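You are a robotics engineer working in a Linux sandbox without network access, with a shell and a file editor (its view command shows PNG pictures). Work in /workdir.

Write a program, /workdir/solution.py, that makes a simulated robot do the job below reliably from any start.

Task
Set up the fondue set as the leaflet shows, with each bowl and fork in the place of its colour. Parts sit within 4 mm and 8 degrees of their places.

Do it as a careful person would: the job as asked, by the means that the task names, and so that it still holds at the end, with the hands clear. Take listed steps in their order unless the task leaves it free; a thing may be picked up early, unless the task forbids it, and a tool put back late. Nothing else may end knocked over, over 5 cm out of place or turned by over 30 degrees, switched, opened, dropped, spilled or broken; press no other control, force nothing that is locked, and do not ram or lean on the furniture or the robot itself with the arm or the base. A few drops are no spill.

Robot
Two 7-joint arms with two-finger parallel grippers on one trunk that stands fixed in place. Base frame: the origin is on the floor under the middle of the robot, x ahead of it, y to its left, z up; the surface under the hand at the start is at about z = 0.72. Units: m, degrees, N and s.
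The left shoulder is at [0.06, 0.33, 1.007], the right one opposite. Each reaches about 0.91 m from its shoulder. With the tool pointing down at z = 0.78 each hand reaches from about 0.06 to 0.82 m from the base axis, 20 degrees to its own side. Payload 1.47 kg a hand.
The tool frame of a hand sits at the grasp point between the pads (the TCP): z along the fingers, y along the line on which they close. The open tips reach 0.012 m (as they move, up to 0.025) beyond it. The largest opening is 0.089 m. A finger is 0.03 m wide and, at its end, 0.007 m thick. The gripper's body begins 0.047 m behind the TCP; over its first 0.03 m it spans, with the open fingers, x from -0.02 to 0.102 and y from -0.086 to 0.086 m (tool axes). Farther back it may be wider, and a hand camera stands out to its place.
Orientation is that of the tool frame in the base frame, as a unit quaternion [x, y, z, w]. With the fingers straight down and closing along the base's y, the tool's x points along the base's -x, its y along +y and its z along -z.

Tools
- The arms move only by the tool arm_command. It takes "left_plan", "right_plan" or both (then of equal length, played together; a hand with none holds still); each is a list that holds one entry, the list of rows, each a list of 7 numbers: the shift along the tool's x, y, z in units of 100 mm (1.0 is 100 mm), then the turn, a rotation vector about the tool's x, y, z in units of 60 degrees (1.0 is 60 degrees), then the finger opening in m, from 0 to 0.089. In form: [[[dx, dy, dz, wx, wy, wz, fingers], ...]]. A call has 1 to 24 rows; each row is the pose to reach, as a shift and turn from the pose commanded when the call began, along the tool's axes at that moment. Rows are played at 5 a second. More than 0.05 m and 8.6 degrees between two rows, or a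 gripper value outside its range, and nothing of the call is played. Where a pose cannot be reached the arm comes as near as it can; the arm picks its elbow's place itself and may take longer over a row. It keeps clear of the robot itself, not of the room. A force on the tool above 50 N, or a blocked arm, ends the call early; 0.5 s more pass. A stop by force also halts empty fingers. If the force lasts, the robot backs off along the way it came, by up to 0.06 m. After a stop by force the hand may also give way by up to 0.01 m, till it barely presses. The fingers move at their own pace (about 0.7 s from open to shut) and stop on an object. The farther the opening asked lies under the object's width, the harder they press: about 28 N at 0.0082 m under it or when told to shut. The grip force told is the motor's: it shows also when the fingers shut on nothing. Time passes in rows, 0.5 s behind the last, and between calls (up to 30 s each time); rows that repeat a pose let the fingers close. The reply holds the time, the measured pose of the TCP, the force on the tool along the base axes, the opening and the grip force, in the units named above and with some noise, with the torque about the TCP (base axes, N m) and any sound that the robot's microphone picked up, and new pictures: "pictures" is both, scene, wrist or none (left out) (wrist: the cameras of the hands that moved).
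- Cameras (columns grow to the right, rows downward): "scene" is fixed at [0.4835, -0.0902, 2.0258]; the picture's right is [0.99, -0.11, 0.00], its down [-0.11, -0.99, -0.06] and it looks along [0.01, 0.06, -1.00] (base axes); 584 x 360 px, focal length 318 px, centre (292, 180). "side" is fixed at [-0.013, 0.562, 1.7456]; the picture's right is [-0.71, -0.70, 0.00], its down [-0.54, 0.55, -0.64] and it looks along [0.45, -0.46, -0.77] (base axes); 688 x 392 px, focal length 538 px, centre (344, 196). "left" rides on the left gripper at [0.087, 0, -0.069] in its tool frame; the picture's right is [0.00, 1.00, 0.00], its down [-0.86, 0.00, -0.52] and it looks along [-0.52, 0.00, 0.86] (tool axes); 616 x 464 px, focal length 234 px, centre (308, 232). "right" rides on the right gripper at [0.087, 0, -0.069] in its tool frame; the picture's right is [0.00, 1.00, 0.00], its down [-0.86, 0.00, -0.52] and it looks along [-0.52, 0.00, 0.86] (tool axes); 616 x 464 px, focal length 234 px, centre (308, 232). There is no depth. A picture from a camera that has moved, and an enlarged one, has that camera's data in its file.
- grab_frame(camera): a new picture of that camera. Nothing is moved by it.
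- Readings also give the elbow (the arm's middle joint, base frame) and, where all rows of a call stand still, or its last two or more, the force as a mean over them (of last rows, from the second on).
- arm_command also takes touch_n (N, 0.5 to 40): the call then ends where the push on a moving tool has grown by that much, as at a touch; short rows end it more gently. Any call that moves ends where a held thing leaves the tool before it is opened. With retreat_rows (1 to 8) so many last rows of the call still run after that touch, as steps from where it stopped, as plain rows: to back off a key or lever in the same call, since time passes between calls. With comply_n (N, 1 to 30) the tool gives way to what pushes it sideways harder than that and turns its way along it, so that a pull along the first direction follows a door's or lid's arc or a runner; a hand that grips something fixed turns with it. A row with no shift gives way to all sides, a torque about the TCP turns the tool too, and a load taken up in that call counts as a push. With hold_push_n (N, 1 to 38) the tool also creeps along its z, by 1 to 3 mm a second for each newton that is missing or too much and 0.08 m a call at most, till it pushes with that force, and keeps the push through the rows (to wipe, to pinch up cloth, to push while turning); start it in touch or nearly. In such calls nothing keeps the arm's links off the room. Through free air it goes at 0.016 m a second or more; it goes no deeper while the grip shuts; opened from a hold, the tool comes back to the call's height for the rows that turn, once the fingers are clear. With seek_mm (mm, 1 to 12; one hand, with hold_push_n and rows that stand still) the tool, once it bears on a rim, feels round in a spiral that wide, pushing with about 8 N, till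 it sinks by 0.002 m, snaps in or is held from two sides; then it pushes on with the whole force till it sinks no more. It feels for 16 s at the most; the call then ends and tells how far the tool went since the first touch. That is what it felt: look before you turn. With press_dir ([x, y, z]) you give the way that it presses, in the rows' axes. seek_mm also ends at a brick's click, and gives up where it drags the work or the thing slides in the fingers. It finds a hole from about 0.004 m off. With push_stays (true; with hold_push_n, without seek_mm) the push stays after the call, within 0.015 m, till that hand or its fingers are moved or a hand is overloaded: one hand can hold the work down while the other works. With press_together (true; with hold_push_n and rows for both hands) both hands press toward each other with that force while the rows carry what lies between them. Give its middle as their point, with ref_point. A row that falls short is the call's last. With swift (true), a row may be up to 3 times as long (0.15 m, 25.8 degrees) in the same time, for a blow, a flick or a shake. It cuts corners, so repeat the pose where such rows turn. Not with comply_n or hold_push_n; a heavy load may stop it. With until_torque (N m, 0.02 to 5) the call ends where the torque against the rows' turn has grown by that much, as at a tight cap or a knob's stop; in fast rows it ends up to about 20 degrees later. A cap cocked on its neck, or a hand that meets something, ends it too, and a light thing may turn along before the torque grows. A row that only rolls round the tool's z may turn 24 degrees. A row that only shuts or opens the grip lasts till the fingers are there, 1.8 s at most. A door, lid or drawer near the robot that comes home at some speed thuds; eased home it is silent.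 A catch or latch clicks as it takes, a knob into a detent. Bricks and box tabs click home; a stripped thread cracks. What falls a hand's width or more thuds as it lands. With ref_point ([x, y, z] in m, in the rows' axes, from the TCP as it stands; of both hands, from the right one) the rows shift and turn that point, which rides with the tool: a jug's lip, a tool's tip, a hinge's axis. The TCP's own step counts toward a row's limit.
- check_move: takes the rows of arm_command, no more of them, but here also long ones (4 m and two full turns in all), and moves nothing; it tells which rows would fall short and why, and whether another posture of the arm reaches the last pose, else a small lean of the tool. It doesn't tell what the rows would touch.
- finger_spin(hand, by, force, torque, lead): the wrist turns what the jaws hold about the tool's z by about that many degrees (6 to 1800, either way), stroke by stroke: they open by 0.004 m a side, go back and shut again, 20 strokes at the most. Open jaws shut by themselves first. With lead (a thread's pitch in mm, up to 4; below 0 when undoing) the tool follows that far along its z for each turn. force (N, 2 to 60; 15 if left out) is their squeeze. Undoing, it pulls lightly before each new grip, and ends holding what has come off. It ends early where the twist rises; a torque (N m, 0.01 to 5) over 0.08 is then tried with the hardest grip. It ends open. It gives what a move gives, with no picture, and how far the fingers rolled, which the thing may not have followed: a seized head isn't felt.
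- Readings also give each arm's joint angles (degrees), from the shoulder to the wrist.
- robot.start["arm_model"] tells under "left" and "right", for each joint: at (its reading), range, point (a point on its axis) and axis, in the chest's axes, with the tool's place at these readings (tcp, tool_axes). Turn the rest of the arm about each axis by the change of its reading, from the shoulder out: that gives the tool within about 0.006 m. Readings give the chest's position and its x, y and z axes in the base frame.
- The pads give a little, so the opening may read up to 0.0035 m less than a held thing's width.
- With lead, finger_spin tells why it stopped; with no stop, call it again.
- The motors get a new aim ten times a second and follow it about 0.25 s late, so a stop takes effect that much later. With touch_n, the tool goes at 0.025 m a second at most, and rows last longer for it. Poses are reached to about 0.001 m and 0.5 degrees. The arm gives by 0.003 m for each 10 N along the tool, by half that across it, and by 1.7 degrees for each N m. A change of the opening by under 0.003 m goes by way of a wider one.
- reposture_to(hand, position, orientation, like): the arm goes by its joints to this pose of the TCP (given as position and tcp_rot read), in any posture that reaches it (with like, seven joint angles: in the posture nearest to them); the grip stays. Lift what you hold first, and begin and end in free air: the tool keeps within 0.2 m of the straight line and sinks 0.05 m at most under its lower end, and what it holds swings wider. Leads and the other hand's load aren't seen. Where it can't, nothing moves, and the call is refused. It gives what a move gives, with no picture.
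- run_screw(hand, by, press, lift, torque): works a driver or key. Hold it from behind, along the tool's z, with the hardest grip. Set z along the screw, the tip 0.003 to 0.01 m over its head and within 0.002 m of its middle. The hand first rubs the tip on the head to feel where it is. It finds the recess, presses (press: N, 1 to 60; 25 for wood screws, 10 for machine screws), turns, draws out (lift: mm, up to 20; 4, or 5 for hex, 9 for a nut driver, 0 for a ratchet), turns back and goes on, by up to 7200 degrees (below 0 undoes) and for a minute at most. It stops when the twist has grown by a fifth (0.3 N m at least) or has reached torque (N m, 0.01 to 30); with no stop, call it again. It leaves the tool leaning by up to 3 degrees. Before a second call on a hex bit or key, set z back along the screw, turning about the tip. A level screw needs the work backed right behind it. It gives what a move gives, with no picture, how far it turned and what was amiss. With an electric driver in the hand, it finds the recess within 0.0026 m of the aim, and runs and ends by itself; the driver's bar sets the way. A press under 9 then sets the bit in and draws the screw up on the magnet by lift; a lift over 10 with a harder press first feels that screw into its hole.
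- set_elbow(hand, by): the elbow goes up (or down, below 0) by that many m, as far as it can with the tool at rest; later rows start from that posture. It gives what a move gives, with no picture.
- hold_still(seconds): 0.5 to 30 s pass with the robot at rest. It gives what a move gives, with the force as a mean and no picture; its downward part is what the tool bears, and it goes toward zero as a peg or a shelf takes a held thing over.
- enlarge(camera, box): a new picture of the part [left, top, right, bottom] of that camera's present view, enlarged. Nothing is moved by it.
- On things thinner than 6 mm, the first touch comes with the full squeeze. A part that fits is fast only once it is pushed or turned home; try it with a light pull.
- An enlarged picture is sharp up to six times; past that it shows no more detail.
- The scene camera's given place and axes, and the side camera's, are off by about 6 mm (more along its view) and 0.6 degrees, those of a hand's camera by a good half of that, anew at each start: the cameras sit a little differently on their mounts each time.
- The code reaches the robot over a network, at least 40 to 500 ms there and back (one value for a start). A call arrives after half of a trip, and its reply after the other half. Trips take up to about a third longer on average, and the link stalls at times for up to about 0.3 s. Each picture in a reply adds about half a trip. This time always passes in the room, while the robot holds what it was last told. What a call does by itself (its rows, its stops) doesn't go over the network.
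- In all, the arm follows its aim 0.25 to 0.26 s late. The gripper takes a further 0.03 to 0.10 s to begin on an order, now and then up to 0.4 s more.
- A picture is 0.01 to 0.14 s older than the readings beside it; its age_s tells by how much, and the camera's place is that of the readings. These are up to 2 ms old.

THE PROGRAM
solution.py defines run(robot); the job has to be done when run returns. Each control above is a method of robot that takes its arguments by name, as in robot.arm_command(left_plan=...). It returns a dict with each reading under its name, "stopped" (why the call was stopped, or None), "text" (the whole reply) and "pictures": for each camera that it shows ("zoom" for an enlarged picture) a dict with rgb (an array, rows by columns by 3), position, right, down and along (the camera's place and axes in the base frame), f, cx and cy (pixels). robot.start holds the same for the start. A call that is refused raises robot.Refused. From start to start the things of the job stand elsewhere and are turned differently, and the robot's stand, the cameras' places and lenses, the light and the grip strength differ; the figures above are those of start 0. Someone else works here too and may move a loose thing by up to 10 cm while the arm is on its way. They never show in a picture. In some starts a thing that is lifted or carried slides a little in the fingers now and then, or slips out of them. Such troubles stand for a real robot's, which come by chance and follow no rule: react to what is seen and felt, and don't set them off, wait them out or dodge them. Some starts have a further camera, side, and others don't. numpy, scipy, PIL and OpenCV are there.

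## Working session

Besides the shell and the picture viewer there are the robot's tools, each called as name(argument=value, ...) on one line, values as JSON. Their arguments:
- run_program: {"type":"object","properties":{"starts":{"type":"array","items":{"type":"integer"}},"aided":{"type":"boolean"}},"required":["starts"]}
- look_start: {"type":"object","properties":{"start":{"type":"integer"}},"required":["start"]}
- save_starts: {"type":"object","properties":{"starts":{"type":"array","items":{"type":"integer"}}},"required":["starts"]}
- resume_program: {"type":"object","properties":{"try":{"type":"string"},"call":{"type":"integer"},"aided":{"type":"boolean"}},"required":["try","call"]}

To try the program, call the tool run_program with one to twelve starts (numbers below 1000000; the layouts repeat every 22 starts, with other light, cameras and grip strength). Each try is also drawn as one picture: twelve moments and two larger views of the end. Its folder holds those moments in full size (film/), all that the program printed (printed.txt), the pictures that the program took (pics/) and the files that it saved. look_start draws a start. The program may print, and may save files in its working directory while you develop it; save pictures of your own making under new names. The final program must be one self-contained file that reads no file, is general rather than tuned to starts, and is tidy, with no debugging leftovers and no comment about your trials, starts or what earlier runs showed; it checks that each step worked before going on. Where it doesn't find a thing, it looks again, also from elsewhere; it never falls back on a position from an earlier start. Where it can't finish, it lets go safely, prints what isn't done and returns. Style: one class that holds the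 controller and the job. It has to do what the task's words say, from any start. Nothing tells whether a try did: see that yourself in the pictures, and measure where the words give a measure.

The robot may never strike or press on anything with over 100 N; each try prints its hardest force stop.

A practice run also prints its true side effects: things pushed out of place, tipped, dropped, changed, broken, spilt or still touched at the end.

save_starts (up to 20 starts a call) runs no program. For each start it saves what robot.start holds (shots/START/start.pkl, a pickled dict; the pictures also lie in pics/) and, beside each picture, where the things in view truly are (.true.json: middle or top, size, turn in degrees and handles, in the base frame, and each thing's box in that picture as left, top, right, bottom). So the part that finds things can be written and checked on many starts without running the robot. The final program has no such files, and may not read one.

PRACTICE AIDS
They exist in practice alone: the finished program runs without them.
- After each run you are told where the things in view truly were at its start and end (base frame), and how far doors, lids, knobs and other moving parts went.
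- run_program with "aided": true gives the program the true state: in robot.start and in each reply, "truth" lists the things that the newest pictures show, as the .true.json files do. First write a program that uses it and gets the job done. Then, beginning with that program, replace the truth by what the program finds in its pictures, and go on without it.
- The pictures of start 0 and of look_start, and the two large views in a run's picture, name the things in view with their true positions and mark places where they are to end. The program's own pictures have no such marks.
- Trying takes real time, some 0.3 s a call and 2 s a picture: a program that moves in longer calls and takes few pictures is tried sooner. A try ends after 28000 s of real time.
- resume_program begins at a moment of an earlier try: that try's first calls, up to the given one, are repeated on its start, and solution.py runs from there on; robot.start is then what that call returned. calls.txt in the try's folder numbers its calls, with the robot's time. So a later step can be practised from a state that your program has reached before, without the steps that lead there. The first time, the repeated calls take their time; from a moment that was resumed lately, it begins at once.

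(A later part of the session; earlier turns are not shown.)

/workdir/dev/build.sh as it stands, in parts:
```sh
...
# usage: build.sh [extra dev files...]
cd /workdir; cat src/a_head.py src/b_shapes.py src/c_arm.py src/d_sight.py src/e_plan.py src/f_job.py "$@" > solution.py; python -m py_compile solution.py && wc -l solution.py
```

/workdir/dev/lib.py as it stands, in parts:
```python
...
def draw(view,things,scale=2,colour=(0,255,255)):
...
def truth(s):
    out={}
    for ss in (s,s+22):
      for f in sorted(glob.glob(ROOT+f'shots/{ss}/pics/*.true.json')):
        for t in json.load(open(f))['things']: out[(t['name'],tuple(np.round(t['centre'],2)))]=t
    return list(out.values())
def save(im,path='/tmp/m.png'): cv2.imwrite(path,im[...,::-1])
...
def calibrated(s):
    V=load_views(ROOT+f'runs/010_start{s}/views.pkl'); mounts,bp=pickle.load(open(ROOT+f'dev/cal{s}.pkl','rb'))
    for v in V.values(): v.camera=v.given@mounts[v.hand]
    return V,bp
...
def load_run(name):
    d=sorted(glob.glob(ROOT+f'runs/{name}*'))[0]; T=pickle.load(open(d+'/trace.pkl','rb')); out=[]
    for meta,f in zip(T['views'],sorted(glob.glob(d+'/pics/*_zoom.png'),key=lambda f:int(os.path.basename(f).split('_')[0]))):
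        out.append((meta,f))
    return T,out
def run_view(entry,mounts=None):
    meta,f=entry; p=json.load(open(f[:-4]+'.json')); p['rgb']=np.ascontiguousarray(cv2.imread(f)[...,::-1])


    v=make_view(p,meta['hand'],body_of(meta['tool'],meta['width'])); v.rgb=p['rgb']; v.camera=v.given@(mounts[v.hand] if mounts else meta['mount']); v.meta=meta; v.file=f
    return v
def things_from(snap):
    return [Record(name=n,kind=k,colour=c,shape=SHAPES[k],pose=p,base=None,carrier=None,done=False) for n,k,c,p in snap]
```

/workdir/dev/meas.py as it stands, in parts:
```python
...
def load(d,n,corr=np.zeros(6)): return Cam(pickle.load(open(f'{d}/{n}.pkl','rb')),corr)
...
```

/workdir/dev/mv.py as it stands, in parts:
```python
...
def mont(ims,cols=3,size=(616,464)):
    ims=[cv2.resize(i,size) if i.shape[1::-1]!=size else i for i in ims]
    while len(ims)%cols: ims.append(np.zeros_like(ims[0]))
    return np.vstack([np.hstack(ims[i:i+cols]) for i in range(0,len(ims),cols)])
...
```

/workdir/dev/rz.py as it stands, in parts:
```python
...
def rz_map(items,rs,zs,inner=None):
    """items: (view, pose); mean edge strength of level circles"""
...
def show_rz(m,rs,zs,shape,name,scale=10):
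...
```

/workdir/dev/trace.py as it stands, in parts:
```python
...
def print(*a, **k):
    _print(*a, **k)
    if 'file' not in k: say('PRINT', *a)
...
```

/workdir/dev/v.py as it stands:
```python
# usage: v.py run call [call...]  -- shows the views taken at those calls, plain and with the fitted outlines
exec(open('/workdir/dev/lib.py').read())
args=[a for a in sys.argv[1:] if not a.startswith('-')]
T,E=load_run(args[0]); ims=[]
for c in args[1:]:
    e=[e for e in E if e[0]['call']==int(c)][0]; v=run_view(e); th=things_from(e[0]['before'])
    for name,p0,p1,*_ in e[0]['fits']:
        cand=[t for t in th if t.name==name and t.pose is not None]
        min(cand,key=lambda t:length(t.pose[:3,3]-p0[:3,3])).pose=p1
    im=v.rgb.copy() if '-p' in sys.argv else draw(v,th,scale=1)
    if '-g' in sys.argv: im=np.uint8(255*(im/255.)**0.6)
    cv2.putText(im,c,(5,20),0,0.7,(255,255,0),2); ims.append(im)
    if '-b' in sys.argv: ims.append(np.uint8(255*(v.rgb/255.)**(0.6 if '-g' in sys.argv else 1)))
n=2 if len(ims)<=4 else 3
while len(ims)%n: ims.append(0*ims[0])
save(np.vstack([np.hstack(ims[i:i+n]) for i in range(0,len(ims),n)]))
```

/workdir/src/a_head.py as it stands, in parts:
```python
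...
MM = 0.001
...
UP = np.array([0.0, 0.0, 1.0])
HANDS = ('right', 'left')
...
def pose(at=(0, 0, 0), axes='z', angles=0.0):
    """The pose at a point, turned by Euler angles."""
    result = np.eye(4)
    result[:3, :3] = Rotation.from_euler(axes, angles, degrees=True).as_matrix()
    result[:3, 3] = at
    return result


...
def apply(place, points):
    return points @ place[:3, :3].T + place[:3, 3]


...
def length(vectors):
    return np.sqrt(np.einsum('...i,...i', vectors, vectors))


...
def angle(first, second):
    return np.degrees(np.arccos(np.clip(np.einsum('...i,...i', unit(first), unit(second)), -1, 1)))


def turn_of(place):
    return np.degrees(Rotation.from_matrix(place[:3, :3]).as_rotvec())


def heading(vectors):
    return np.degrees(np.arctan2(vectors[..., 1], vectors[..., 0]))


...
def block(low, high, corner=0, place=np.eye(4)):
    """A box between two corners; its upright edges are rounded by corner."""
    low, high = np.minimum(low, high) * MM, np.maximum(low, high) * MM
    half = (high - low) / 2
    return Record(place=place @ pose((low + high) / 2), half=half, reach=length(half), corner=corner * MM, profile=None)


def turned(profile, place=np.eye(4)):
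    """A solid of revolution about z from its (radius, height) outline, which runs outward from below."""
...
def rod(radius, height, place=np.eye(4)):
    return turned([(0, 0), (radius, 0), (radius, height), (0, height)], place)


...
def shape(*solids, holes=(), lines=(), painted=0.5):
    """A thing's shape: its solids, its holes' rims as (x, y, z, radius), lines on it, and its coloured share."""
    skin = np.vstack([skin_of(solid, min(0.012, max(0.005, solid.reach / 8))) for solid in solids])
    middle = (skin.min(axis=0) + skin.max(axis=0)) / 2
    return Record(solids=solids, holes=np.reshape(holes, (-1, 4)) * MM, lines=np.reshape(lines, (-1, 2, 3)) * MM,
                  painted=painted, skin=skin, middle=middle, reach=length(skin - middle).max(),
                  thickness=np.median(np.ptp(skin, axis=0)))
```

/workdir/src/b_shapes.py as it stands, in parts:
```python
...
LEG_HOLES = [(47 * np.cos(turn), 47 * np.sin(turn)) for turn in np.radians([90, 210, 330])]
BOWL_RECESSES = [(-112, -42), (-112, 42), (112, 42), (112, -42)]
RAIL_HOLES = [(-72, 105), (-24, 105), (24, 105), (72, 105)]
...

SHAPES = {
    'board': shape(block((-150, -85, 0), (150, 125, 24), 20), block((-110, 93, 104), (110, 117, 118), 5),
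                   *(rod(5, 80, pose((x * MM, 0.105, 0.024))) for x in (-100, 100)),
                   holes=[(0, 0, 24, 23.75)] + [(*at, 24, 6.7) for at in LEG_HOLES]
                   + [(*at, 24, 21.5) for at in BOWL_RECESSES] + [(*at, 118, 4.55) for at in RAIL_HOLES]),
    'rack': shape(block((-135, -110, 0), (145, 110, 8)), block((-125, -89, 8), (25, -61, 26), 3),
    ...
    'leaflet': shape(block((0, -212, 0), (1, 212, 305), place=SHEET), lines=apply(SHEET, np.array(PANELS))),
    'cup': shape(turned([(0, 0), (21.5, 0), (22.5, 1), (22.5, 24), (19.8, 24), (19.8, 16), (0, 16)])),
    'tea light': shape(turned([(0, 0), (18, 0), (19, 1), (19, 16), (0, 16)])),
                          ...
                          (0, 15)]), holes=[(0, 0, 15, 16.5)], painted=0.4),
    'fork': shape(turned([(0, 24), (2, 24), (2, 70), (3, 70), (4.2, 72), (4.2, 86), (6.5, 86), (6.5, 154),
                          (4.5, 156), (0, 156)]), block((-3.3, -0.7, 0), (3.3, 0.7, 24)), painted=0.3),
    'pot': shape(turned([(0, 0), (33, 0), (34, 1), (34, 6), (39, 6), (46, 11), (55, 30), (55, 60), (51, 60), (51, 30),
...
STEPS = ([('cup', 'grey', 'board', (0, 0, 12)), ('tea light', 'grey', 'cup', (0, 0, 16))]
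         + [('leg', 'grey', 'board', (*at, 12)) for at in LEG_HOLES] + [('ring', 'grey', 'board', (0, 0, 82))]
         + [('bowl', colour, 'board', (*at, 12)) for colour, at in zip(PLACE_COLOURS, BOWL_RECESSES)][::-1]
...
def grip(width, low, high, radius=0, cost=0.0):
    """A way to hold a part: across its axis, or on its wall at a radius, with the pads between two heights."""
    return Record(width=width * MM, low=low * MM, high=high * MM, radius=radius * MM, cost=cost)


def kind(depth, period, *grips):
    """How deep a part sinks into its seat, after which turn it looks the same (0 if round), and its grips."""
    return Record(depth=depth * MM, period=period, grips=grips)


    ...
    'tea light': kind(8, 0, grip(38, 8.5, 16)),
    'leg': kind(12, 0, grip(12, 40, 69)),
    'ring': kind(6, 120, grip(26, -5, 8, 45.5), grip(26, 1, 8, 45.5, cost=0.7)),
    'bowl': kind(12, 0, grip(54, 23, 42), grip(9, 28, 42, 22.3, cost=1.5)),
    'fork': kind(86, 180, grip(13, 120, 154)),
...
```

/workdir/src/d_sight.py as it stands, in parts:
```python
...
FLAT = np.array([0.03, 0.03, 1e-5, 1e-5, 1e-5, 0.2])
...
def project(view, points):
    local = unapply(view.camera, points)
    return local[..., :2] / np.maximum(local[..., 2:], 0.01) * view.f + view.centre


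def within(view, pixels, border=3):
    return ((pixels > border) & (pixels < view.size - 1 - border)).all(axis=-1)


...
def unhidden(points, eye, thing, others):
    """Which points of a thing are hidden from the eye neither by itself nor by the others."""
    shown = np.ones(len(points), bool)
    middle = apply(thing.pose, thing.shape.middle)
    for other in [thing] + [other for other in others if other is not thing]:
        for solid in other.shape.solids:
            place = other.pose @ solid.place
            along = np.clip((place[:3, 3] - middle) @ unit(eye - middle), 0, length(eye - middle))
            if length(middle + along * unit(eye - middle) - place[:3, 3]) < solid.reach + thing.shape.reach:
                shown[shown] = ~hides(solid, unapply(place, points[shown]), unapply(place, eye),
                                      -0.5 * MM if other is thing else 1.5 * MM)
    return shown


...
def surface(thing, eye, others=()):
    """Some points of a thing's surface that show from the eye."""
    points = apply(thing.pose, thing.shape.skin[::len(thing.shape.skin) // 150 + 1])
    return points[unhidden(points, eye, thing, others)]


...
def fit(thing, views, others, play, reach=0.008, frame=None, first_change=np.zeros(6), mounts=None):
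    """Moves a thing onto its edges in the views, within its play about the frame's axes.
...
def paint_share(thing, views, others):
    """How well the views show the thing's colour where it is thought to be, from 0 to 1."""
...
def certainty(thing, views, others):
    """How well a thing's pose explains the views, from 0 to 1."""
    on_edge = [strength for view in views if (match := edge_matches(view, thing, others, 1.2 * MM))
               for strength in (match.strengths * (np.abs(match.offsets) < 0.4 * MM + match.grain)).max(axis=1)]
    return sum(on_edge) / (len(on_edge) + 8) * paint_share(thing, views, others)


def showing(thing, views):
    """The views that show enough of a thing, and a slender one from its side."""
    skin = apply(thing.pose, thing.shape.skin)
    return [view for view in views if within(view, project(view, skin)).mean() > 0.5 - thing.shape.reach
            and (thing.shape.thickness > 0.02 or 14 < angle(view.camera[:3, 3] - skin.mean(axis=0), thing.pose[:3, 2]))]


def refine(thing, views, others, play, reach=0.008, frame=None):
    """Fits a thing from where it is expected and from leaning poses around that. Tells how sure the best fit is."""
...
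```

```bash
cd /workdir && export OMP_NUM_THREADS=1 OPENBLAS_NUM_THREADS=1 && sed -i 's/-0.5 \* MM if other is thing/-1.2 * MM if other is thing/' src/d_sight.py && cat dev/t1.py && cat > /tmp/a.py <<'EOF'
exec(open('/workdir/dev/lib.py').read())
def board_shape(top,rail,bore):
    hs=[]
    for at,z,r in [((0,0),top,23)]+[(a,top,6.3) for a in LEG_HOLES]+[(a,top,21) for a in BOWL_RECESSES]+[(a,rail,4.6) for a in RAIL_HOLES]:
        hs+=[(*at,z,r+1),(*at,z-1,r)]
    return shape(block((-150, -85, 0), (150, 125, top), 20), block((-110, 93, rail-14), (110, 117, rail), 5),*(rod(5, 80, pose((x * MM, 0.105, 0.024))) for x in (-100, 100)),holes=hs)
res={}
for run in ('011','012'):
  T,E=load_run(run); V=[run_view(e,T['mounts']) for e in E[:14] if e[0]['call']<37]
  for top,rail in ((24,118),(25,118),(23,118),(24,117),(24,119)):
    th=things_from(T['end']); board=th[0]; board.shape=board_shape(top,rail,0); mounts=dict(T['mounts'])
    for v in V: v.camera=v.given@mounts[v.hand]
    for reach in (0.006,0.003,0.003): fit(board,V[6:12],[],FLAT,reach,mounts=mounts)
    for v in V: v.camera=v.given@mounts[v.hand]
    out=[]
    for k,c in (('ring',(0.597,-0.278,0.740)),('pot',(0.455,-0.2785,0.728)),('leg',(0.525,0.195,0.730)),('leg',(0.47,0.195,0.730))):
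        t=Record(kind=k,colour=None,shape=SHAPES[k],pose=pose(c,'z',30 if k=='ring' else 0)); fit(t,showing(t,V),[],np.array([.01,.01,.01,1e-3,1e-3,.1]),0.004); out.append(((t.pose[:3,3]-c)/MM).round(1).tolist())
    print(run,top,rail,round(certainty(board,V[6:12],[]),3),board.pose[:2,3].round(4),[(m[:3,3]/MM).round(1).tolist() for m in mounts.values()],out)
EOF
python /tmp/a.py
```

```text
exec(open('/workdir/dev/lib.py').read())
for s in map(int,sys.argv[1:]):
    V=load_views(f'runs/010_start{s}/views.pkl'); T=truth(s)
    b=Record(shape=SHAPES['board'],colour=None,pose=None)
    t0=time.time()
    c=likely_poses(b,V['r_mid'],[pose((0,0,TABLE),'z',y) for y in range(0,360,6)],np.array([0.57,-0.06,TABLE]),0.2)
    t1=time.time()
    tb=[t for t in T if t['name']=='fondue board'][0]
    print(s,'true',tb['centre'],tb['yaw'],round(t1-t0,1))
    for sc,p in c[:4]:
        b.pose=p; q=fit(b,[V['r_mid']],[],FLAT*[1,1,500,1,1,1],0.015)
        print('  ',round(sc,2),q.round(2),apply(b.pose,np.array([0,0.02,0])).round(4),heading(b.pose[:3,0]).round(1))
    b.pose=c[0][1]; mounts={h:np.eye(4) for h in HANDS}
    fit(b,[V['r_mid']],[],FLAT,0.015)
    cv=[v for n,v in V.items() if 'cal' in n]
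    t0=time.time()
    for k in range(2): q=fit(b,cv,[],FLAT,0.015 if k==0 else 0.004,mounts=mounts); print('  cal',q[:,0].round(2),apply(b.pose,np.array([0,0.02,0])).round(4),heading(b.pose[:3,0]).round(2),[(np.r_[m[:3,3]/MM,turn_of(m)]).round(2) for m in mounts.values()],round(time.time()-t0,1))
    pickle.dump((mounts,b.pose),open(f'dev/cal{s}.pkl','wb'))
save(np.hstack([draw(V['r_cal0'],[b]),draw(V['l_cal0'],[b])]))
011 24 118 0.857 [ 0.5432 -0.1009] [[-2.6, -4.7, -8.0], [-1.3, 0.4, -0.4]] [[-1.5, -0.8, 0.1], [-1.0, 2.0, 0.8], [1.9, 2.5, -3.0], [0.8, 4.1, -6.2]]
011 25 118 0.84 [ 0.5432 -0.1008] [[-2.6, -4.3, -8.6], [-1.1, 0.2, -1.1]] [[-0.9, -0.8, 0.5], [-0.7, 1.6, 0.9], [1.5, 1.7, -1.2], [1.0, 2.5, -3.2]]
011 23 118 0.863 [ 0.5431 -0.101 ] [[-2.7, -5.1, -7.4], [-1.5, 0.4, 0.3]] [[-1.9, -1.0, -0.5], [-1.4, 2.4, 0.5], [2.4, 3.2, -0.3], [0.8, 5.8, -9.5]]
011 24 117 0.84 [ 0.5432 -0.1007] [[-2.8, -4.5, -7.6], [-1.2, -0.0, -0.1]] [[-0.9, -0.7, -0.4], [-0.7, 1.7, -0.1], [1.6, 1.8, -2.5], [0.6, 3.4, -5.9]]
011 24 119 0.864 [ 0.5431 -0.101 ] [[-2.5, -4.9, -8.4], [-1.5, 0.7, -0.7]] [[-2.0, -1.0, 0.4], [-1.4, 2.3, 1.4], [2.3, 3.2, -4.9], [1.1, 4.9, -7.0]]
012 24 118 0.869 [ 0.5432 -0.1007] [[-2.6, -4.7, -8.1], [-1.3, 0.2, -0.5]] [[1.2, -0.2, -0.6], [1.8, 1.4, 1.4], [1.0, -0.7, -1.8], [0.7, -1.0, -1.7]]
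012 25 118 0.852 [ 0.5432 -0.1005] [[-2.3, -4.3, -8.8], [-1.0, 0.1, -1.4]] [[1.3, -0.1, 0.2], [1.9, 1.3, 1.8], [1.0, -0.7, -1.6], [0.6, -1.2, -1.7]]
012 23 118 0.871 [ 0.5432 -0.1009] [[-2.9, -5.1, -7.4], [-1.6, 0.2, 0.3]] [[1.0, -0.4, -1.4], [1.7, 1.4, 0.7], [0.9, -0.6, -2.0], [0.7, -0.7, -1.5]]
012 24 117 0.851 [ 0.5432 -0.1006] [[-2.3, -4.6, -7.9], [-0.8, -0.2, -0.4]] [[1.5, 0.0, -0.7], [2.2, 1.4, 1.2], [1.3, -0.7, -2.1], [0.9, -1.0, -1.6]]
012 24 119 0.871 [ 0.5432 -0.1008] [[-2.9, -4.8, -8.4], [-1.8, 0.5, -0.7]] [[0.9, -0.4, -0.4], [1.5, 1.3, 1.3], [0.6, -0.7, -1.6], [0.4, -1.0, -1.9]]
```

```bash
cd /workdir && export OMP_NUM_THREADS=1 OPENBLAS_NUM_THREADS=1 && python - <<'EOF'
p='src/b_shapes.py'; s=open(p).read()
s=s.replace('''                   holes=[(0, 0, 24, 23.75)] + [(*at, 24, 6.7) for at in LEG_HOLES]
                   + [(*at, 24, 21.5) for at in BOWL_RECESSES] + [(*at, 118, 4.55) for at in RAIL_HOLES]),''',
'''                   holes=bores([(0, 0)], 24, 23) + bores(LEG_HOLES, 24, 6.3) + bores(BOWL_RECESSES, 24, 21)
                   + bores(RAIL_HOLES, 118, 4.6)),''')
s=s.replace('''
SHAPES = {''','''

def bores(centres, height, radius):
    """The rims of chamfered holes."""
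    return [(*centre, height - 1 + chamfer, radius + chamfer) for centre in centres for chamfer in (0, 1)]


SHAPES = {''')
open(p,'w').write(s)
EOF
cat > /tmp/a.py <<'EOF'
exec(open('/workdir/dev/lib.py').read())
for run in ('011','012'):
    T,E=load_run(run); V=[run_view(e,T['mounts']) for e in E[:14] if e[0]['call']<37]
    th=things_from(T['end']); board=th[0]; mounts=dict(T['mounts'])
    for reach in (0.006,0.003,0.003): fit(board,V[6:12],[],FLAT,reach,mounts=mounts)
    for v in V: v.camera=v.given@mounts[v.hand]
    for k,c in (('ring',(0.597,-0.278,0.740)),('board',board.pose[:3,3].copy())):
        for i,v in enumerate(V):
            t=Record(kind=k,colour=None,shape=SHAPES[k],pose=pose(c,'z',30 if k=='ring' else heading(board.pose[:3,0])))
            if showing(t,[v]): fit(t,[v],[],FLAT,0.005); print(run,k,i,v.hand[0],((t.pose[:3,3]-c)/MM).round(1)[:2],round(certainty(t,[v],[]),2),json.load(open(v.file[:-4]+'.json'))['age_s'],end=' | ')
        print()
EOF
python /tmp/a.py
```

```text
011 ring 0 r [ 1.3 -2.2] 0.86 0.117 | 011 ring 1 r [2.  0.5] 0.84 0.12 | 011 ring 3 r [-1.7 -1.1] 0.86 0.114 | 011 ring 6 l [-1.3 -1.3] 0.84 0.125 | 011 ring 7 l [-1.7 -0.8] 0.81 0.115 | 011 ring 8 l [-1.6 -0.5] 0.86 0.114 | 011 ring 9 r [-1.5 -0.8] 0.87 0.12 | 011 ring 10 r [-1.8 -1. ] 0.88 0.125 | 011 ring 12 r [ 1.4 -2.4] 0.87 0.12 | 
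011 board 2 r [0.2 2.6] 0.8 0.131 | 011 board 3 r [-0.1 -0. ] 0.89 0.114 | 011 board 4 l [-3.4 -1.2] 0.77 0.106 | 011 board 5 l [-2.8  1.1] 0.79 0.132 | 011 board 6 l [ 0.1 -0.1] 0.84 0.125 | 011 board 7 l [-0.1 -0.1] 0.86 0.115 | 011 board 8 l [-0. -0.] 0.82 0.114 | 011 board 9 r [0.1 0.1] 0.87 0.12 | 011 board 10 r [-0.1 -0.1] 0.88 0.125 | 011 board 11 r [0.1 0.1] 0.86 0.128 | 
012 ring 0 r [-1.2  0.3] 0.88 0.137 | 012 ring 1 r [-0.4 -1.4] 0.85 0.12 | 012 ring 3 r [2.2 0.3] 0.86 0.108 | 012 ring 6 l [1.2 0.1] 0.86 0.117 | 012 ring 7 l [0.9 0.1] 0.81 0.12 | 012 ring 8 l [1.  0.5] 0.86 0.128 | 012 ring 9 r [1.3 0. ] 0.83 0.118 | 012 ring 10 r [ 1.4 -0.1] 0.87 0.121 | 
012 board 2 r [ 1.1 -2.3] 0.79 0.111 | 012 board 3 r [ 0.2 -0.1] 0.9 0.108 | 012 board 4 l [2.2 0.9] 0.73 0.109 | 012 board 5 l [ 3.  -1.3] 0.79 0.126 | 012 board 6 l [-0.1  0.1] 0.87 0.117 | 012 board 7 l [-0.  -0.1] 0.86 0.12 | 012 board 8 l [-0.1  0.2] 0.86 0.128 | 012 board 9 r [ 0.2 -0. ] 0.88 0.118 | 012 board 10 r [ 0.1 -0.1] 0.87 0.121 | 012 board 11 r [-0.1 -0.1] 0.88 0.116 | 
```

```bash
cd /workdir && export OMP_NUM_THREADS=1 OPENBLAS_NUM_THREADS=1 && cat > /tmp/a.py <<'EOF'
exec(open('/workdir/dev/lib.py').read())
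for run in ('011','012'):
    T,E=load_run(run); V=[run_view(e,T['mounts']) for e in E[:14] if e[0]['call']<37]
    th=things_from(T['end']); board=th[0]; mounts={h:np.eye(4) for h in HANDS}
    for v in V: v.camera=v.given
    for reach,vs in ((0.015,V[6:12]),(0.006,V),(0.003,V)): fit(board,vs,[],FLAT,reach,mounts=mounts)
    for v in V: v.camera=v.given@mounts[v.hand]
    print(board.pose[:2,3].round(4),heading(board.pose[:3,0]).round(2),[np.r_[m[:3,3]/MM,turn_of(m)].round(2) for m in mounts.values()])
    pickle.dump((mounts,board.pose),open(f'/tmp/cal{run}.pkl','wb'))
    for k,c in (('ring',(0.597,-0.278,0.740)),('board',board.pose[:3,3].copy())):
        for i,v in enumerate(V):
            t=Record(kind=k,colour=None,shape=SHAPES[k],pose=pose(c,'z',30 if k=='ring' else heading(board.pose[:3,0])))
            if showing(t,[v]): fit(t,[v],[],FLAT,0.005); print(k,i,v.hand[0],((t.pose[:3,3]-c)/MM).round(1)[:2],end=' | ')
        print()
EOF
python /tmp/a.py
```

```text
[ 0.5433 -0.1008] -0.9 [array([-2.64, -4.71, -8.07,  0.18, -0.02, -0.04]), array([-0.83,  0.51, -0.37,  0.3 , -0.24, -0.37])]
ring 0 r [-0.1 -0.7] | ring 1 r [ 0.6 -0.5] | ring 3 r [ 0.1 -0.4] | ring 6 l [ 0.4 -0.9] | ring 7 l [-0.1 -0.3] | ring 8 l [0.  0.1] | ring 9 r [ 0.1 -0.3] | ring 10 r [-0.2 -0.5] | ring 12 r [-0. -1.] | 
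board 2 r [0.5 0. ] | board 3 r [0.  0.1] | board 4 l [-0.7 -0.1] | board 5 l [ 0.3 -0.1] | board 6 l [ 0.2 -0.1] | board 7 l [-0.1 -0.1] | board 8 l [-0.1  0. ] | board 9 r [-0.   0.1] | board 10 r [-0.1 -0.1] | board 11 r [0.1 0.1] | 
[ 0.5432 -0.1007] -0.89 [array([-2.36, -4.7 , -8.23,  0.19, -0.03, -0.07]), array([-1.57,  0.55, -0.46,  0.31, -0.15, -0.34])]
ring 0 r [-0.  -0.7] | ring 1 r [ 0.6 -0.4] | ring 3 r [ 0.7 -0.2] | ring 6 l [-0.1 -0.4] | ring 7 l [-0.4 -0.4] | ring 8 l [-0.2 -0.1] | ring 9 r [ 0.  -0.4] | ring 10 r [ 0.1 -0.6] | 
board 2 r [ 0.6 -0.3] | board 3 r [-0.1 -0.2] | board 4 l [-0.  -0.1] | board 5 l [ 0.5 -0. ] | board 6 l [-0.2  0.1] | board 7 l [-0.1 -0.1] | board 8 l [-0.1  0.2] | board 9 r [ 0.2 -0. ] | board 10 r [ 0.1 -0.1] | board 11 r [-0.1 -0.1] | 
```

```bash
cd /workdir && export OMP_NUM_THREADS=1 OPENBLAS_NUM_THREADS=1 && cat > /tmp/a.py <<'EOF'
src=open('/workdir/dev/rz.py').read().split("if __name__")[0]; exec(src)
T,E=load_run('012'); mounts,bp=pickle.load(open('/tmp/cal012.pkl','rb'))
NAMES={'cup':'candle cup','tea light':'tea light','ring':'pot ring','pot':'fondue pot','lid':'fondue lid','leg':'stand leg','bowl':'dip bowl','fork':'fondue fork'}
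items={k:[] for k in NAMES}
for e in E:
    if e[0]['call']>460: break
    v=run_view(e,mounts)
    for t in e[0]['truth']:
        k=[k for k,n in NAMES.items() if t['name'].endswith(n)]
        if not k or t['tilt']>0: continue
        k=k[0]; H=np.ptp(SHAPES[k].skin[:,2]); P=pose((*t['centre'][:2],t['centre'][2]-H/2),'z',t['yaw'])
        if k=='pot': P=P@pose((0,0.0315,0))
        th=Record(shape=SHAPES[k],pose=P); px=project(v,apply(P,th.shape.skin))
        if within(v,px).mean()<0.9 or length(P[:3,3]-v.camera[:3,3])/v.f>(0.0004 if k not in('pot','lid') else 0.001): continue
        if k=='cup' and e[0]['call']>140: continue
        if k=='tea light' and e[0]['call']>240: continue
        fit(th,[v],[],FLAT*[0.01,0.01,1,1,1,0.1],0.002); items[k].append((v,th.pose))
ims=[]
for k,r,z in (('bowl',(12,32),(0,46)),('cup',(12,32),(-4,30)),('tea light',(10,30),(-4,30)),('leg',(0,10),(55,82)),('fork',(0,10),(135,162)),('ring',(30,64),(-6,14))):
    it=items[k]; rs=np.arange(r[0]+.01,r[1]+.02,0.125); zs=np.arange(z[0],z[1]+.01,0.25)
    ims.append(show_rz(rz_map(it[:25],rs,zs),rs.round(2),zs,SHAPES[k],f'{k} {len(it)}',14))
save(mont(ims,3,(480,650)))
EOF
python /tmp/a.py
```

```text
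bowl 32 [(26.76, 20.5, 0.32), (26.64, 40.5, 0.3), (24.26, 42.75, 0.65), (27.88, 42.75, 0.55)]
cup 2 [(23.26, 11.0, 0.26), (23.76, 11.75, 0.26), (22.51, 15.25, 0.33), (19.63, 17.25, 0.28), (16.38, 18.25, 0.3), (15.14, 19.25, 0.28), (17.63, 19.5, 0.34), (18.76, 20.75, 0.32), (19.63, 23.0, 0.48), (20.64, 24.25, 0.51), (22.64, 24.25, 0.65), (21.51, 25.25, 0.38)]
tea light 6 [(19.26, 3.5, 0.23), (20.26, 5.75, 0.27), (20.64, 8.5, 0.28), (22.88, 8.5, 0.34), (21.64, 11.0, 0.33), (19.01, 15.75, 0.54)]
leg 16 [(5.88, 68.75, 0.24), (3.76, 75.25, 0.46), (1.76, 76.75, 0.4)]
fork 1 [(6.51, 153.75, 0.51), (4.01, 156.25, 0.35)]
ring 8 [(59.14, 0.75, 0.21), (35.76, 1.75, 0.34), (36.14, 7.25, 0.49), (59.01, 8.0, 0.52), (36.89, 8.5, 0.41)]
```

View /tmp/m.png

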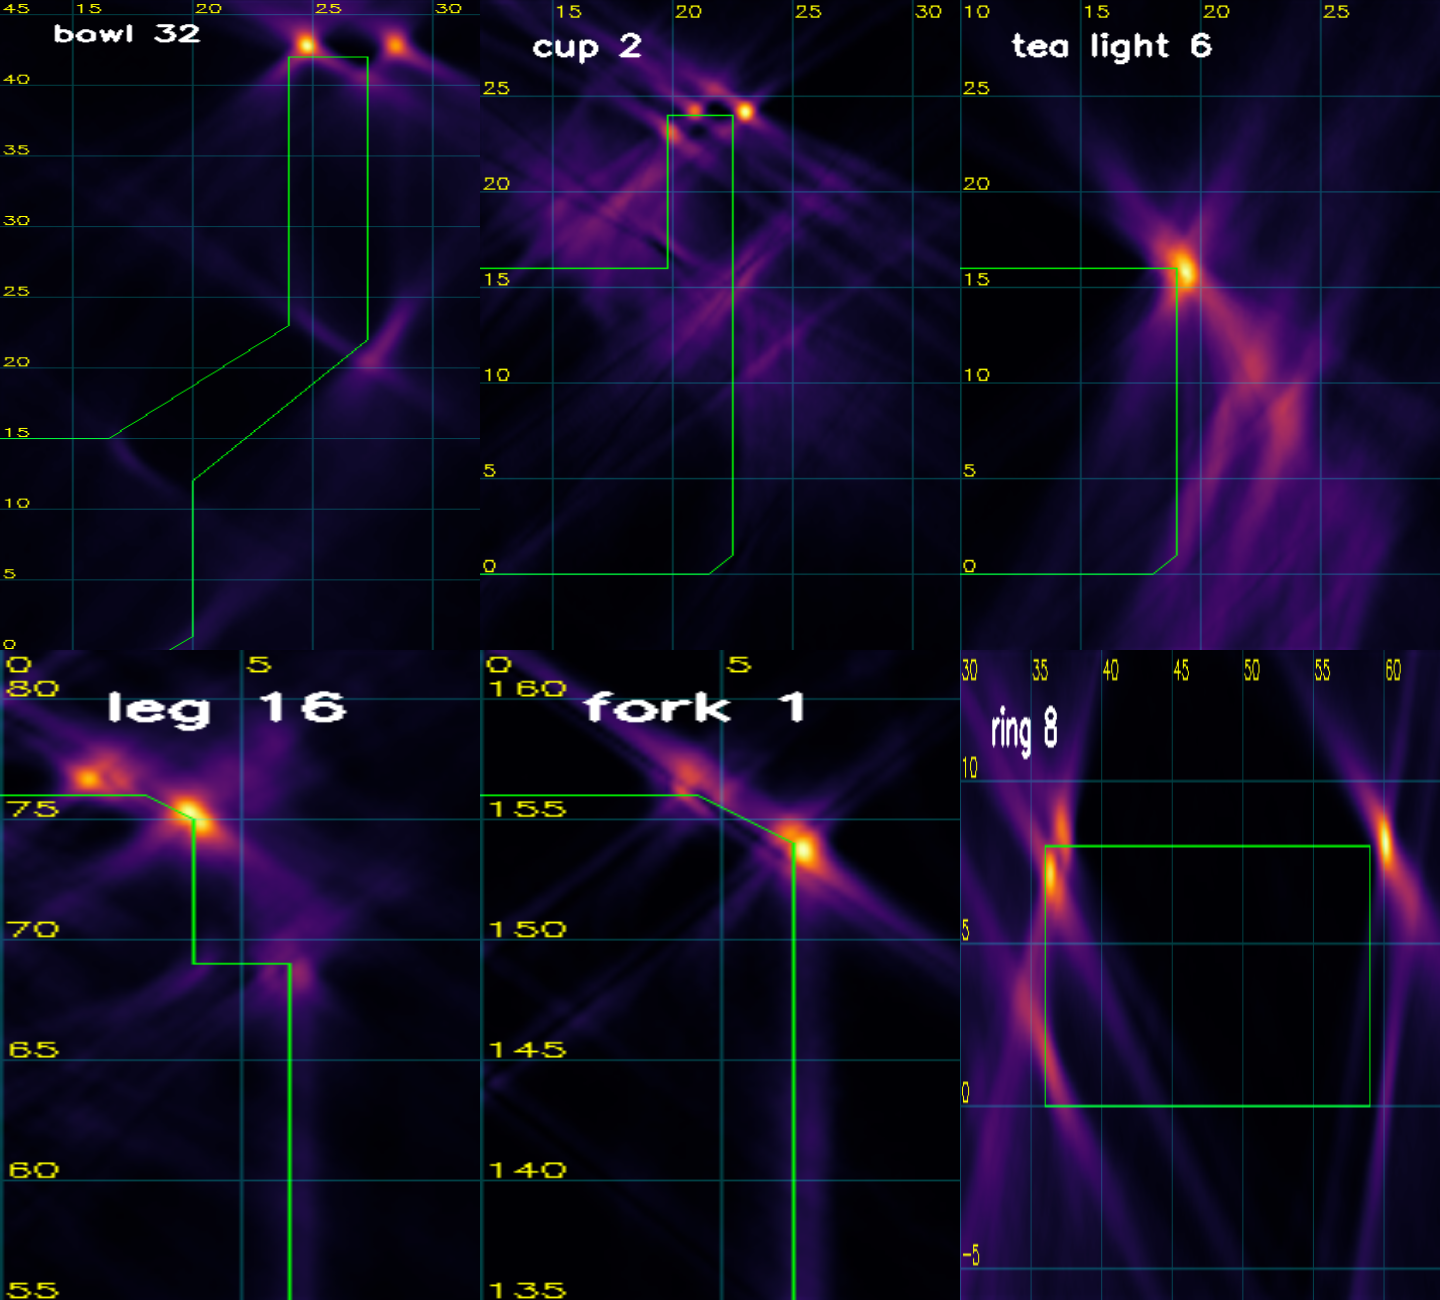

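```bash
cd /workdir && export OMP_NUM_THREADS=1 OPENBLAS_NUM_THREADS=1 && python - <<'EOF'
p='src/b_shapes.py'; s=open(p).read()
a=s.index("    'cup': shape("); b=s.index("    'fork': shape(")
s=s[:a]+'''    'cup': shape(turned([(0, 0), (21.5, 0), (22.5, 1), (22.5, 24), (20.5, 24), (19.5, 23), (19.5, 16), (0, 16)]),
                 holes=bores([(0, 0)], 24, 19.5)),
    'tea light': shape(turned([(0, 0), (18, 0), (19, 1), (19, 16), (0, 16)])),
    'leg': shape(turned([(0, 0), (5, 0), (6, 1), (6, 68), (3.8, 68), (3.8, 74.3), (1.8, 76.3), (0, 76.3)])),
    'ring': shape(turned([(36, 0), (59, 0), (59, 8), (37, 8), (36, 7), (36, 0)]),
                  holes=bores([(0, 0)], 8, 36) + [(*at, 8, 5) for at in LEG_HOLES]),
    'bowl': shape(turned([(0, 0), (19.5, 0), (20.5, 1), (20.5, 12), (27, 20), (28, 42.5), (24.3, 42.5), (24, 23),
                          (17, 14.5), (0, 14.5)]), holes=[(0, 0, 14.5, 17)], painted=0.4),
'''+s[b:]
s=s.replace("(6.5, 154),\n                          (4.5, 156)","(6.5, 153.5),\n                          (4, 156)")
s=s.replace("('ring', 'grey', 'board', (0, 0, 82))","('ring', 'grey', 'board', (0, 0, 80))")
s=s.replace("'ring': kind(6, 120, grip(26, -5, 8, 45.5), grip(26, 1, 8, 45.5, cost=0.7)),","'ring': kind(8, 120, grip(25, -1, 8, 46.5)),")
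s=s.replace("grip(54, 23, 42)","grip(55.5, 23, 42)").replace("grip(12, 40, 69)","grip(12, 40, 68)")
open(p,'w').write(s)
EOF
cat > dev/refit.py <<'EOF'
# usage: refit.py run [kinds...]  -- repeats the recorded fits with the present code
exec(open('/workdir/dev/lib.py').read())
NAMES={'cup':'candle cup','tea light':'tea light','ring':'pot ring','pot':'fondue pot','lid':'fondue lid','leg':'stand leg','board':'fondue board'}
def true_of(t,truth):
    n=NAMES.get(t.kind,f'{t.colour} dip bowl' if t.kind=='bowl' else f'{t.colour} fondue fork'); c=[x for x in truth if x['name']==n]
    return min(c,key=lambda x:length(np.array(x['centre'])-apply(t.pose,t.shape.middle))) if c else None
if __name__=='__main__':
  stats={}
  for run in sys.argv[1].split(','):
    T,E=load_run(run); mounts=pickle.load(open(f'/tmp/cal{run}.pkl','rb'))[0] if os.path.exists(f'/tmp/cal{run}.pkl') else None
    for e in E:
        if not e[0]['fits']: continue
        v=run_view(e,mounts); th=[t for t in things_from(e[0]['before']) if t.pose is not None]
        for name,p0,p1,play,reach,frame,sure in e[0]['fits']:
            t=min((t for t in th if t.name==name),key=lambda t:length(t.pose[:3,3]-p0[:3,3]))
            if sys.argv[2:] and t.kind not in sys.argv[2:]: t.pose=p1; continue
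            t.pose=p0; q=refine(t,[v],th,play,reach,frame); x=true_of(t,e[0]['truth'])
            if x and q>0.2:
                err=(apply(t.pose,t.shape.middle)-x['centre'])/MM; mode='held' if e[0]['held']==name else 'free' if play[2]>0.001 else 'fixed'
                stats.setdefault((t.kind,mode),[]).append([*np.abs(err[:2]),err[2],abs(angle(t.pose[:3,2],UP)-x['tilt']),q])
  for k,a in sorted(stats.items()):
    a=np.array(a); print(k,len(a),'xy mean',a[:,:2].mean().round(2),'max',a[:,:2].max().round(1),'z',a[:,2].mean().round(1),'±',a[:,2].std().round(1),'tilt',a[:,3].mean().round(1),a[:,3].max().round(1),'sure',a[:,4].mean().round(2),a[:,4].min().round(2))
EOF
python dev/refit.py 012
```

```text
('board', 'fixed') 38 xy mean 0.66 max 1.5 z 0.0 ± 0.0 tilt 0.0 0.0 sure 0.76 0.59
('bowl', 'fixed') 4 xy mean 0.33 max 0.6 z 0.3 ± 0.0 tilt 0.0 0.0 sure 0.77 0.76
('bowl', 'free') 21 xy mean 0.61 max 1.4 z 0.6 ± 0.3 tilt 0.7 0.9 sure 0.82 0.71
('bowl', 'held') 20 xy mean 0.47 max 1.0 z -0.1 ± 0.6 tilt 0.4 0.9 sure 0.73 0.69
('cup', 'fixed') 1 xy mean 0.47 max 0.7 z 0.0 ± 0.0 tilt 0.0 0.0 sure 0.85 0.85
('cup', 'free') 2 xy mean 0.68 max 1.2 z 0.6 ± 0.1 tilt 0.2 0.3 sure 0.83 0.8
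('cup', 'held') 6 xy mean 0.41 max 0.8 z 0.6 ± 0.2 tilt 0.3 0.5 sure 0.82 0.78
('fork', 'fixed') 1 xy mean 1.57 max 3.0 z -0.9 ± 0.0 tilt 1.8 1.8 sure 0.64 0.64
('leg', 'fixed') 6 xy mean 0.58 max 1.2 z -0.1 ± 0.3 tilt 0.2 0.7 sure 0.83 0.78
('leg', 'free') 3 xy mean 0.83 max 1.8 z -0.3 ± 0.4 tilt 0.9 1.8 sure 0.82 0.78
('leg', 'held') 6 xy mean 0.37 max 0.7 z 0.3 ± 0.4 tilt 0.4 0.6 sure 0.72 0.56
('ring', 'fixed') 1 xy mean 0.74 max 1.3 z 2.0 ± 0.0 tilt 0.0 0.0 sure 0.71 0.71
('ring', 'free') 6 xy mean 0.39 max 0.8 z 0.1 ± 0.2 tilt 0.1 0.2 sure 0.85 0.84
('ring', 'held') 2 xy mean 0.35 max 0.5 z 0.4 ± 0.2 tilt 0.3 0.4 sure 0.82 0.81
('tea light', 'fixed') 1 xy mean 0.65 max 1.0 z 0.0 ± 0.0 tilt 0.0 0.0 sure 0.94 0.94
('tea light', 'free') 2 xy mean 0.71 max 1.0 z -0.5 ± 0.7 tilt 0.9 1.1 sure 0.87 0.82
('tea light', 'held') 2 xy mean 0.49 max 0.7 z -0.1 ± 0.1 tilt 0.6 0.7 sure 0.78 0.77
```

```bash
cd /workdir && export OMP_NUM_THREADS=1 OPENBLAS_NUM_THREADS=1 && cat > /tmp/a.py <<'EOF'
exec(open('/workdir/dev/lib.py').read())
T,E=load_run('012'); mounts,bp=pickle.load(open('/tmp/cal012.pkl','rb'))
V=[run_view(e,mounts) for e in E[:14]]; th=things_from(E[36][0]['before'])
th=[t for t in things_from([e for e in E if e[0]['call']==85][0][0]['before'])]
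for t in th:
    if t.kind=='fork':
        print(t.name,[(i,round(certainty(t,[v],th)/max(paint_share(t,[v],th),1e-3),2),round(paint_share(t,[v],th),2)) for i,v in enumerate(V) if showing(t,[v])])
tray=th[2]; print('false tray',certainty(tray,showing(tray,V),th),len(showing(tray,V)))
tray.pose=pose((0.5249,-0.3405,0.72),'z',0); print(refine(tray,showing(tray,V),th,FLAT),len(showing(tray,V)),[round(certainty(tray,[v],th),2) for v in showing(tray,V)])
save(np.vstack([np.hstack([V[12].rgb,V[13].rgb]),np.hstack([draw(V[0],th,1),draw(V[13],th,1)])]))
EOF
python /tmp/a.py
```

```text
blue fork [(4, np.float64(0.49), np.float64(0.56)), (12, np.float64(0.7), np.float64(0.58)), (13, np.float64(0.67), np.float64(0.3))]
green fork [(2, np.float64(0.83), 1.0), (5, np.float64(0.71), 1.0), (12, np.float64(0.65), np.float64(0.23)), (13, np.float64(0.69), np.float64(0.56))]
yellow fork [(4, np.float64(0.44), 1.0), (12, np.float64(0.65), 1.0), (13, np.float64(0.54), np.float64(0.22))]
red fork [(2, 0.0, 1.0), (4, np.float64(0.28), np.float64(0.32)), (12, np.float64(0.65), 1.0), (13, np.float64(0.67), np.float64(0.57))]
false tray 0.7970146863343588 3
0.8231366177166128 8 [np.float64(0.75), np.float64(0.75), np.float64(0.82), np.float64(0.82), np.float64(0.84), np.float64(0.79), np.float64(0.86), np.float64(0.84)]
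```

View /tmp/m.png

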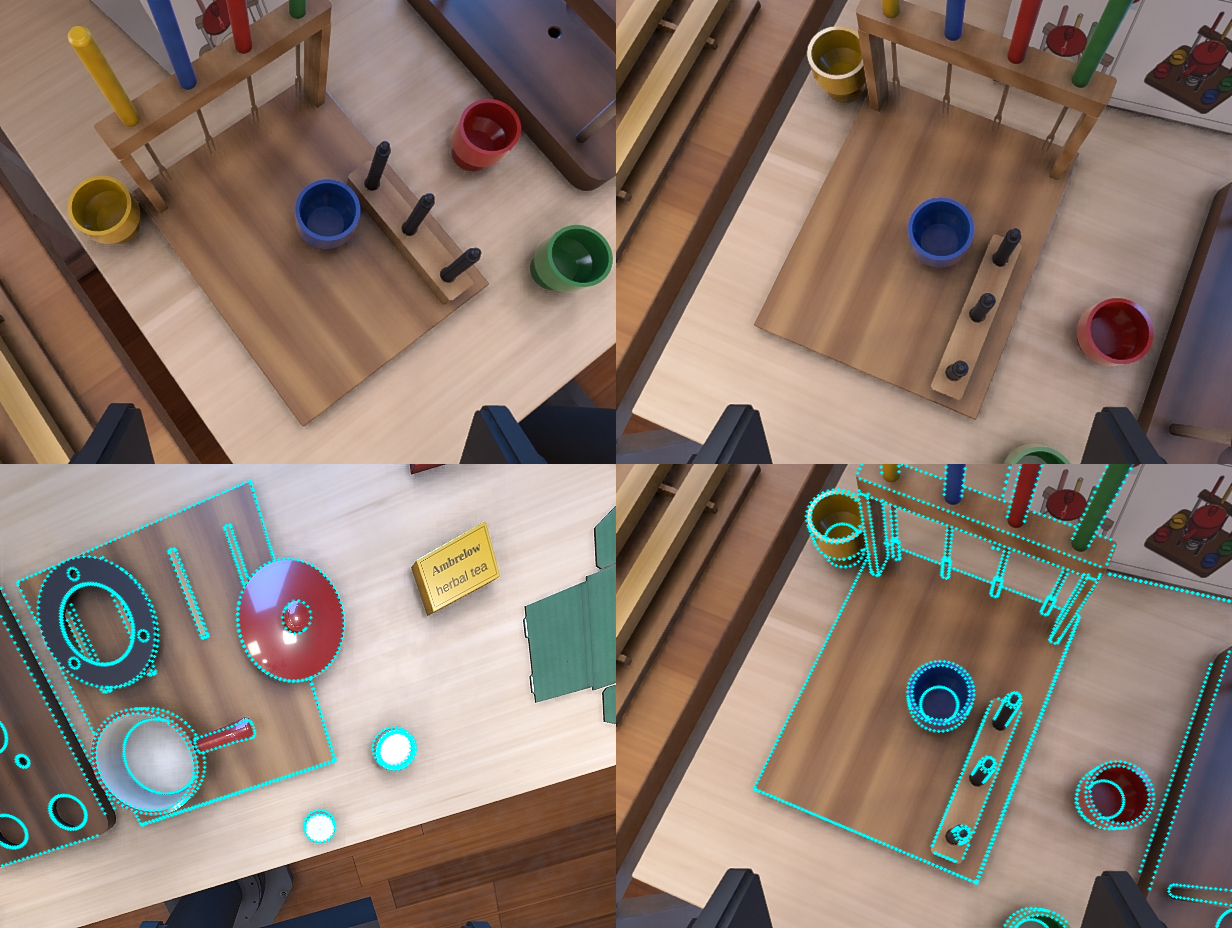

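```bash
cd /workdir && export OMP_NUM_THREADS=1 OPENBLAS_NUM_THREADS=1 && python dev/v.py 012 137 447 452 454 461 161 -p && python -c "
import cv2; im=cv2.imread('/tmp/m.png'); cv2.imwrite('/tmp/m.png',cv2.resize(im,None,fx=0.75,fy=0.75,interpolation=cv2.INTER_AREA))"
cat > /tmp/a.py <<'EOF'
exec(open('/workdir/dev/lib.py').read())
for s in range(11):
    V,bp=calibrated(s); out={}
    for t in truth(s):
        k={'stand leg':'leg','pot ring':'ring','candle cup':'cup','tea light':'tea light'}.get(t['name'])
        if not k: continue
        th=Record(shape=SHAPES[k],pose=pose((*t['centre'][:2],t['foot_top_z'][0])))
        for v in V.values():
            px=project(v,surface(th,v.camera[:3,3])); px=px[within(v,px)]
            if len(px)<20: continue
            c=v.rgb[np.int32(px[:,1]+.5),np.int32(px[:,0]+.5)].astype(float); g=v.rgb.mean(2)
            out.setdefault(k,[]).append([np.percentile(c.mean(1),30),np.percentile(c.mean(1),30)/np.percentile(g,80),np.median((c[:,0]-c[:,2])/(c.mean(1)+10))])
    v=V['r_cal0']; px=project(v,apply(bp,np.array([[x,y,24] for x in (-70,70,-140,140) for y in (-70,0,60)])*MM)); px=px[within(v,px)]; c=v.rgb[np.int32(px[:,1]+.5),np.int32(px[:,0]+.5)].astype(float)
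    print(s,{k:(np.max(a,0).round(2).tolist()) for k,a in out.items() if k in('leg','ring')},'min',{k:np.min(a,0)[1].round(2).item() for k,a in out.items() if k in('cup','tea light')},'board',np.median(c.mean(1)).round(),(np.median(c.mean(1))/np.percentile(v.rgb.mean(2),80)).round(2),np.median((c[:,0]-c[:,2])/(c.mean(1)+10)).round(2))
EOF
python /tmp/a.py
```

```text
0 {'leg': [48.43, 0.3, 0.21], 'ring': [59.7, 0.37, -0.16]} min {'cup': 0.68, 'tea light': 0.77} board 96.0 0.55 0.23
1 {'leg': [45.13, 0.28, 0.42], 'ring': [63.57, 0.36, 0.08]} min {'cup': 0.95, 'tea light': 0.54} board 77.0 0.49 0.41
2 {'leg': [37.2, 0.24, 0.44], 'ring': [56.57, 0.35, -0.08]} min {'cup': 0.64, 'tea light': 0.63} board 75.0 0.48 0.38
3 {'leg': [36.33, 0.25, 0.47], 'ring': [63.33, 0.38, 0.06]} min {'cup': 0.68, 'tea light': 0.46} board 87.0 0.56 0.36
4 {'leg': [47.4, 0.29, 0.46], 'ring': [62.67, 0.35, -0.13]} min {'cup': 0.58, 'tea light': 0.7} board 95.0 0.58 0.26
5 {'leg': [66.53, 0.39, 0.42], 'ring': [58.0, 0.35, -0.11]} min {'cup': 0.63, 'tea light': 0.43} board 85.0 0.57 0.32
6 {'leg': [54.67, 0.34, 0.55], 'ring': [51.53, 0.33, -0.08]} min {'cup': 0.51, 'tea light': 0.63} board 65.0 0.53 0.38
7 {'leg': [62.0, 0.31, 0.42], 'ring': [54.47, 0.34, 0.09]} min {'cup': 0.48, 'tea light': 0.7} board 76.0 0.51 0.29
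8 {'leg': [53.03, 0.26, 0.48], 'ring': [78.33, 0.39, 0.01]} min {'cup': 0.69, 'tea light': 0.45} board 108.0 0.59 0.42
9 {'leg': [51.0, 0.31, 0.4], 'ring': [53.33, 0.36, -0.13]} min {'cup': 0.52, 'tea light': 0.74} board 79.0 0.53 0.34
10 {'leg': [69.67, 0.43, 0.5], 'ring': [56.47, 0.33, 0.01]} min {'cup': 0.65, 'tea light': 0.59} board 82.0 0.51 0.32
```

View /tmp/m.png

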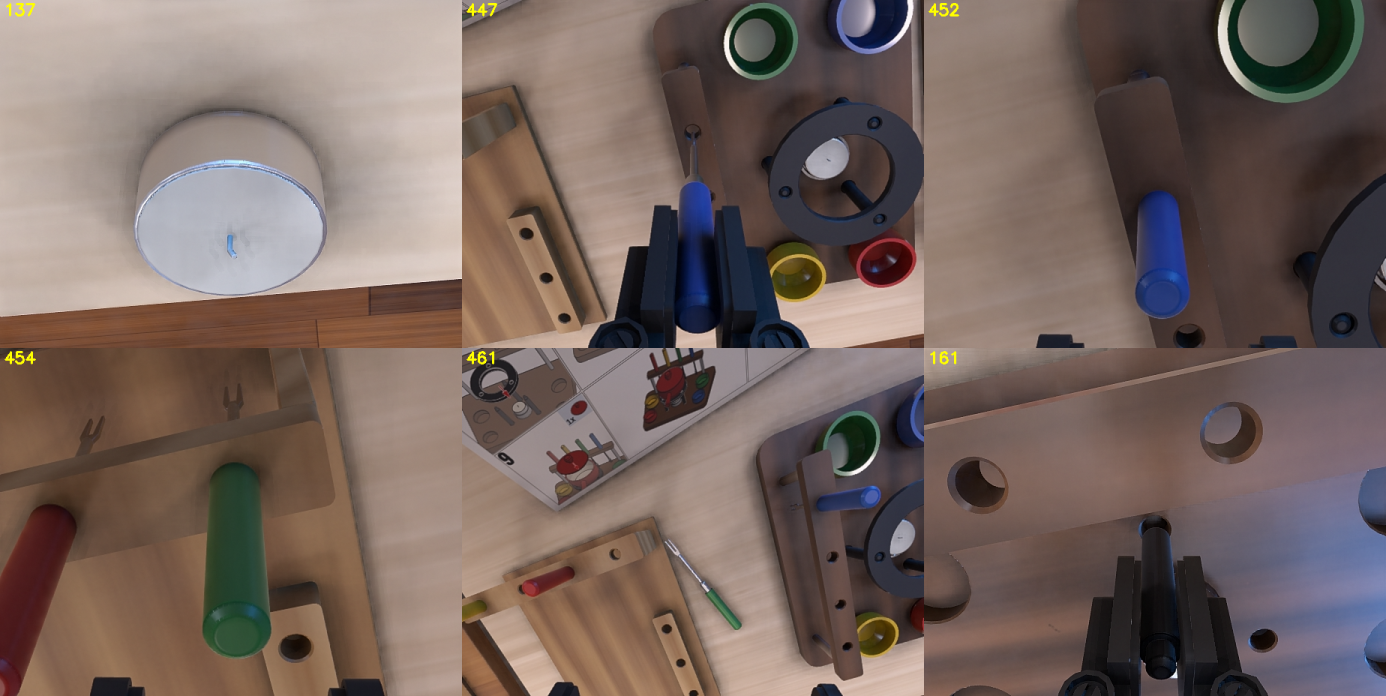

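```bash
cd /workdir && cat > /tmp/a.py <<'EOF'
import pickle
T=pickle.load(open('runs/012_start0/trace.pkl','rb')); last={}
for v in T['views']:
    for t in v['truth']:
        if t['name'] in('fondue pot','fondue lid','red fondue fork','yellow fondue fork','red dip bowl','fondue board') and last.get(t['name'])!=(t['centre'],t['yaw']): last[t['name']]=(t['centre'],t['yaw']); print(v['call'],t['name'][:10],t['centre'],t['yaw'],t['tilt'],end='; ')
EOF
python /tmp/a.py
```

```text
3 fondue boa [0.543, -0.08, 0.779] -1.0 0; 3 fondue pot [0.455, -0.31, 0.758] 0.0 0; 3 fondue lid [0.537, -0.471, 0.75] -90.0 12; 3 red dip bo [0.499, 0.082, 0.741] -45.0 0; 3 red fondue [0.64, 0.245, 0.824] -90.0 0; 3 yellow fon [0.64, 0.345, 0.824] -90.0 0; 243 fondue pot [0.449, -0.31, 0.758] 1.0 0; 243 fondue lid [0.534, -0.471, 0.75] -87.0 12; 417 red dip bo [0.552, 0.089, 0.741] -45.0 0; 428 red dip bo [0.429, -0.141, 0.787] -46.0 0; 430 red dip bo [0.429, -0.142, 0.772] -46.0 0; 435 red dip bo [0.43, -0.141, 0.753] -46.0 0; 445 red fondue [0.641, 0.245, 0.824] -90.0 0; 445 yellow fon [0.641, 0.345, 0.824] -90.0 0; 461 red fondue [0.64, 0.244, 0.824] -90.0 0; 461 yellow fon [0.641, 0.343, 0.824] -90.0 0; 
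```

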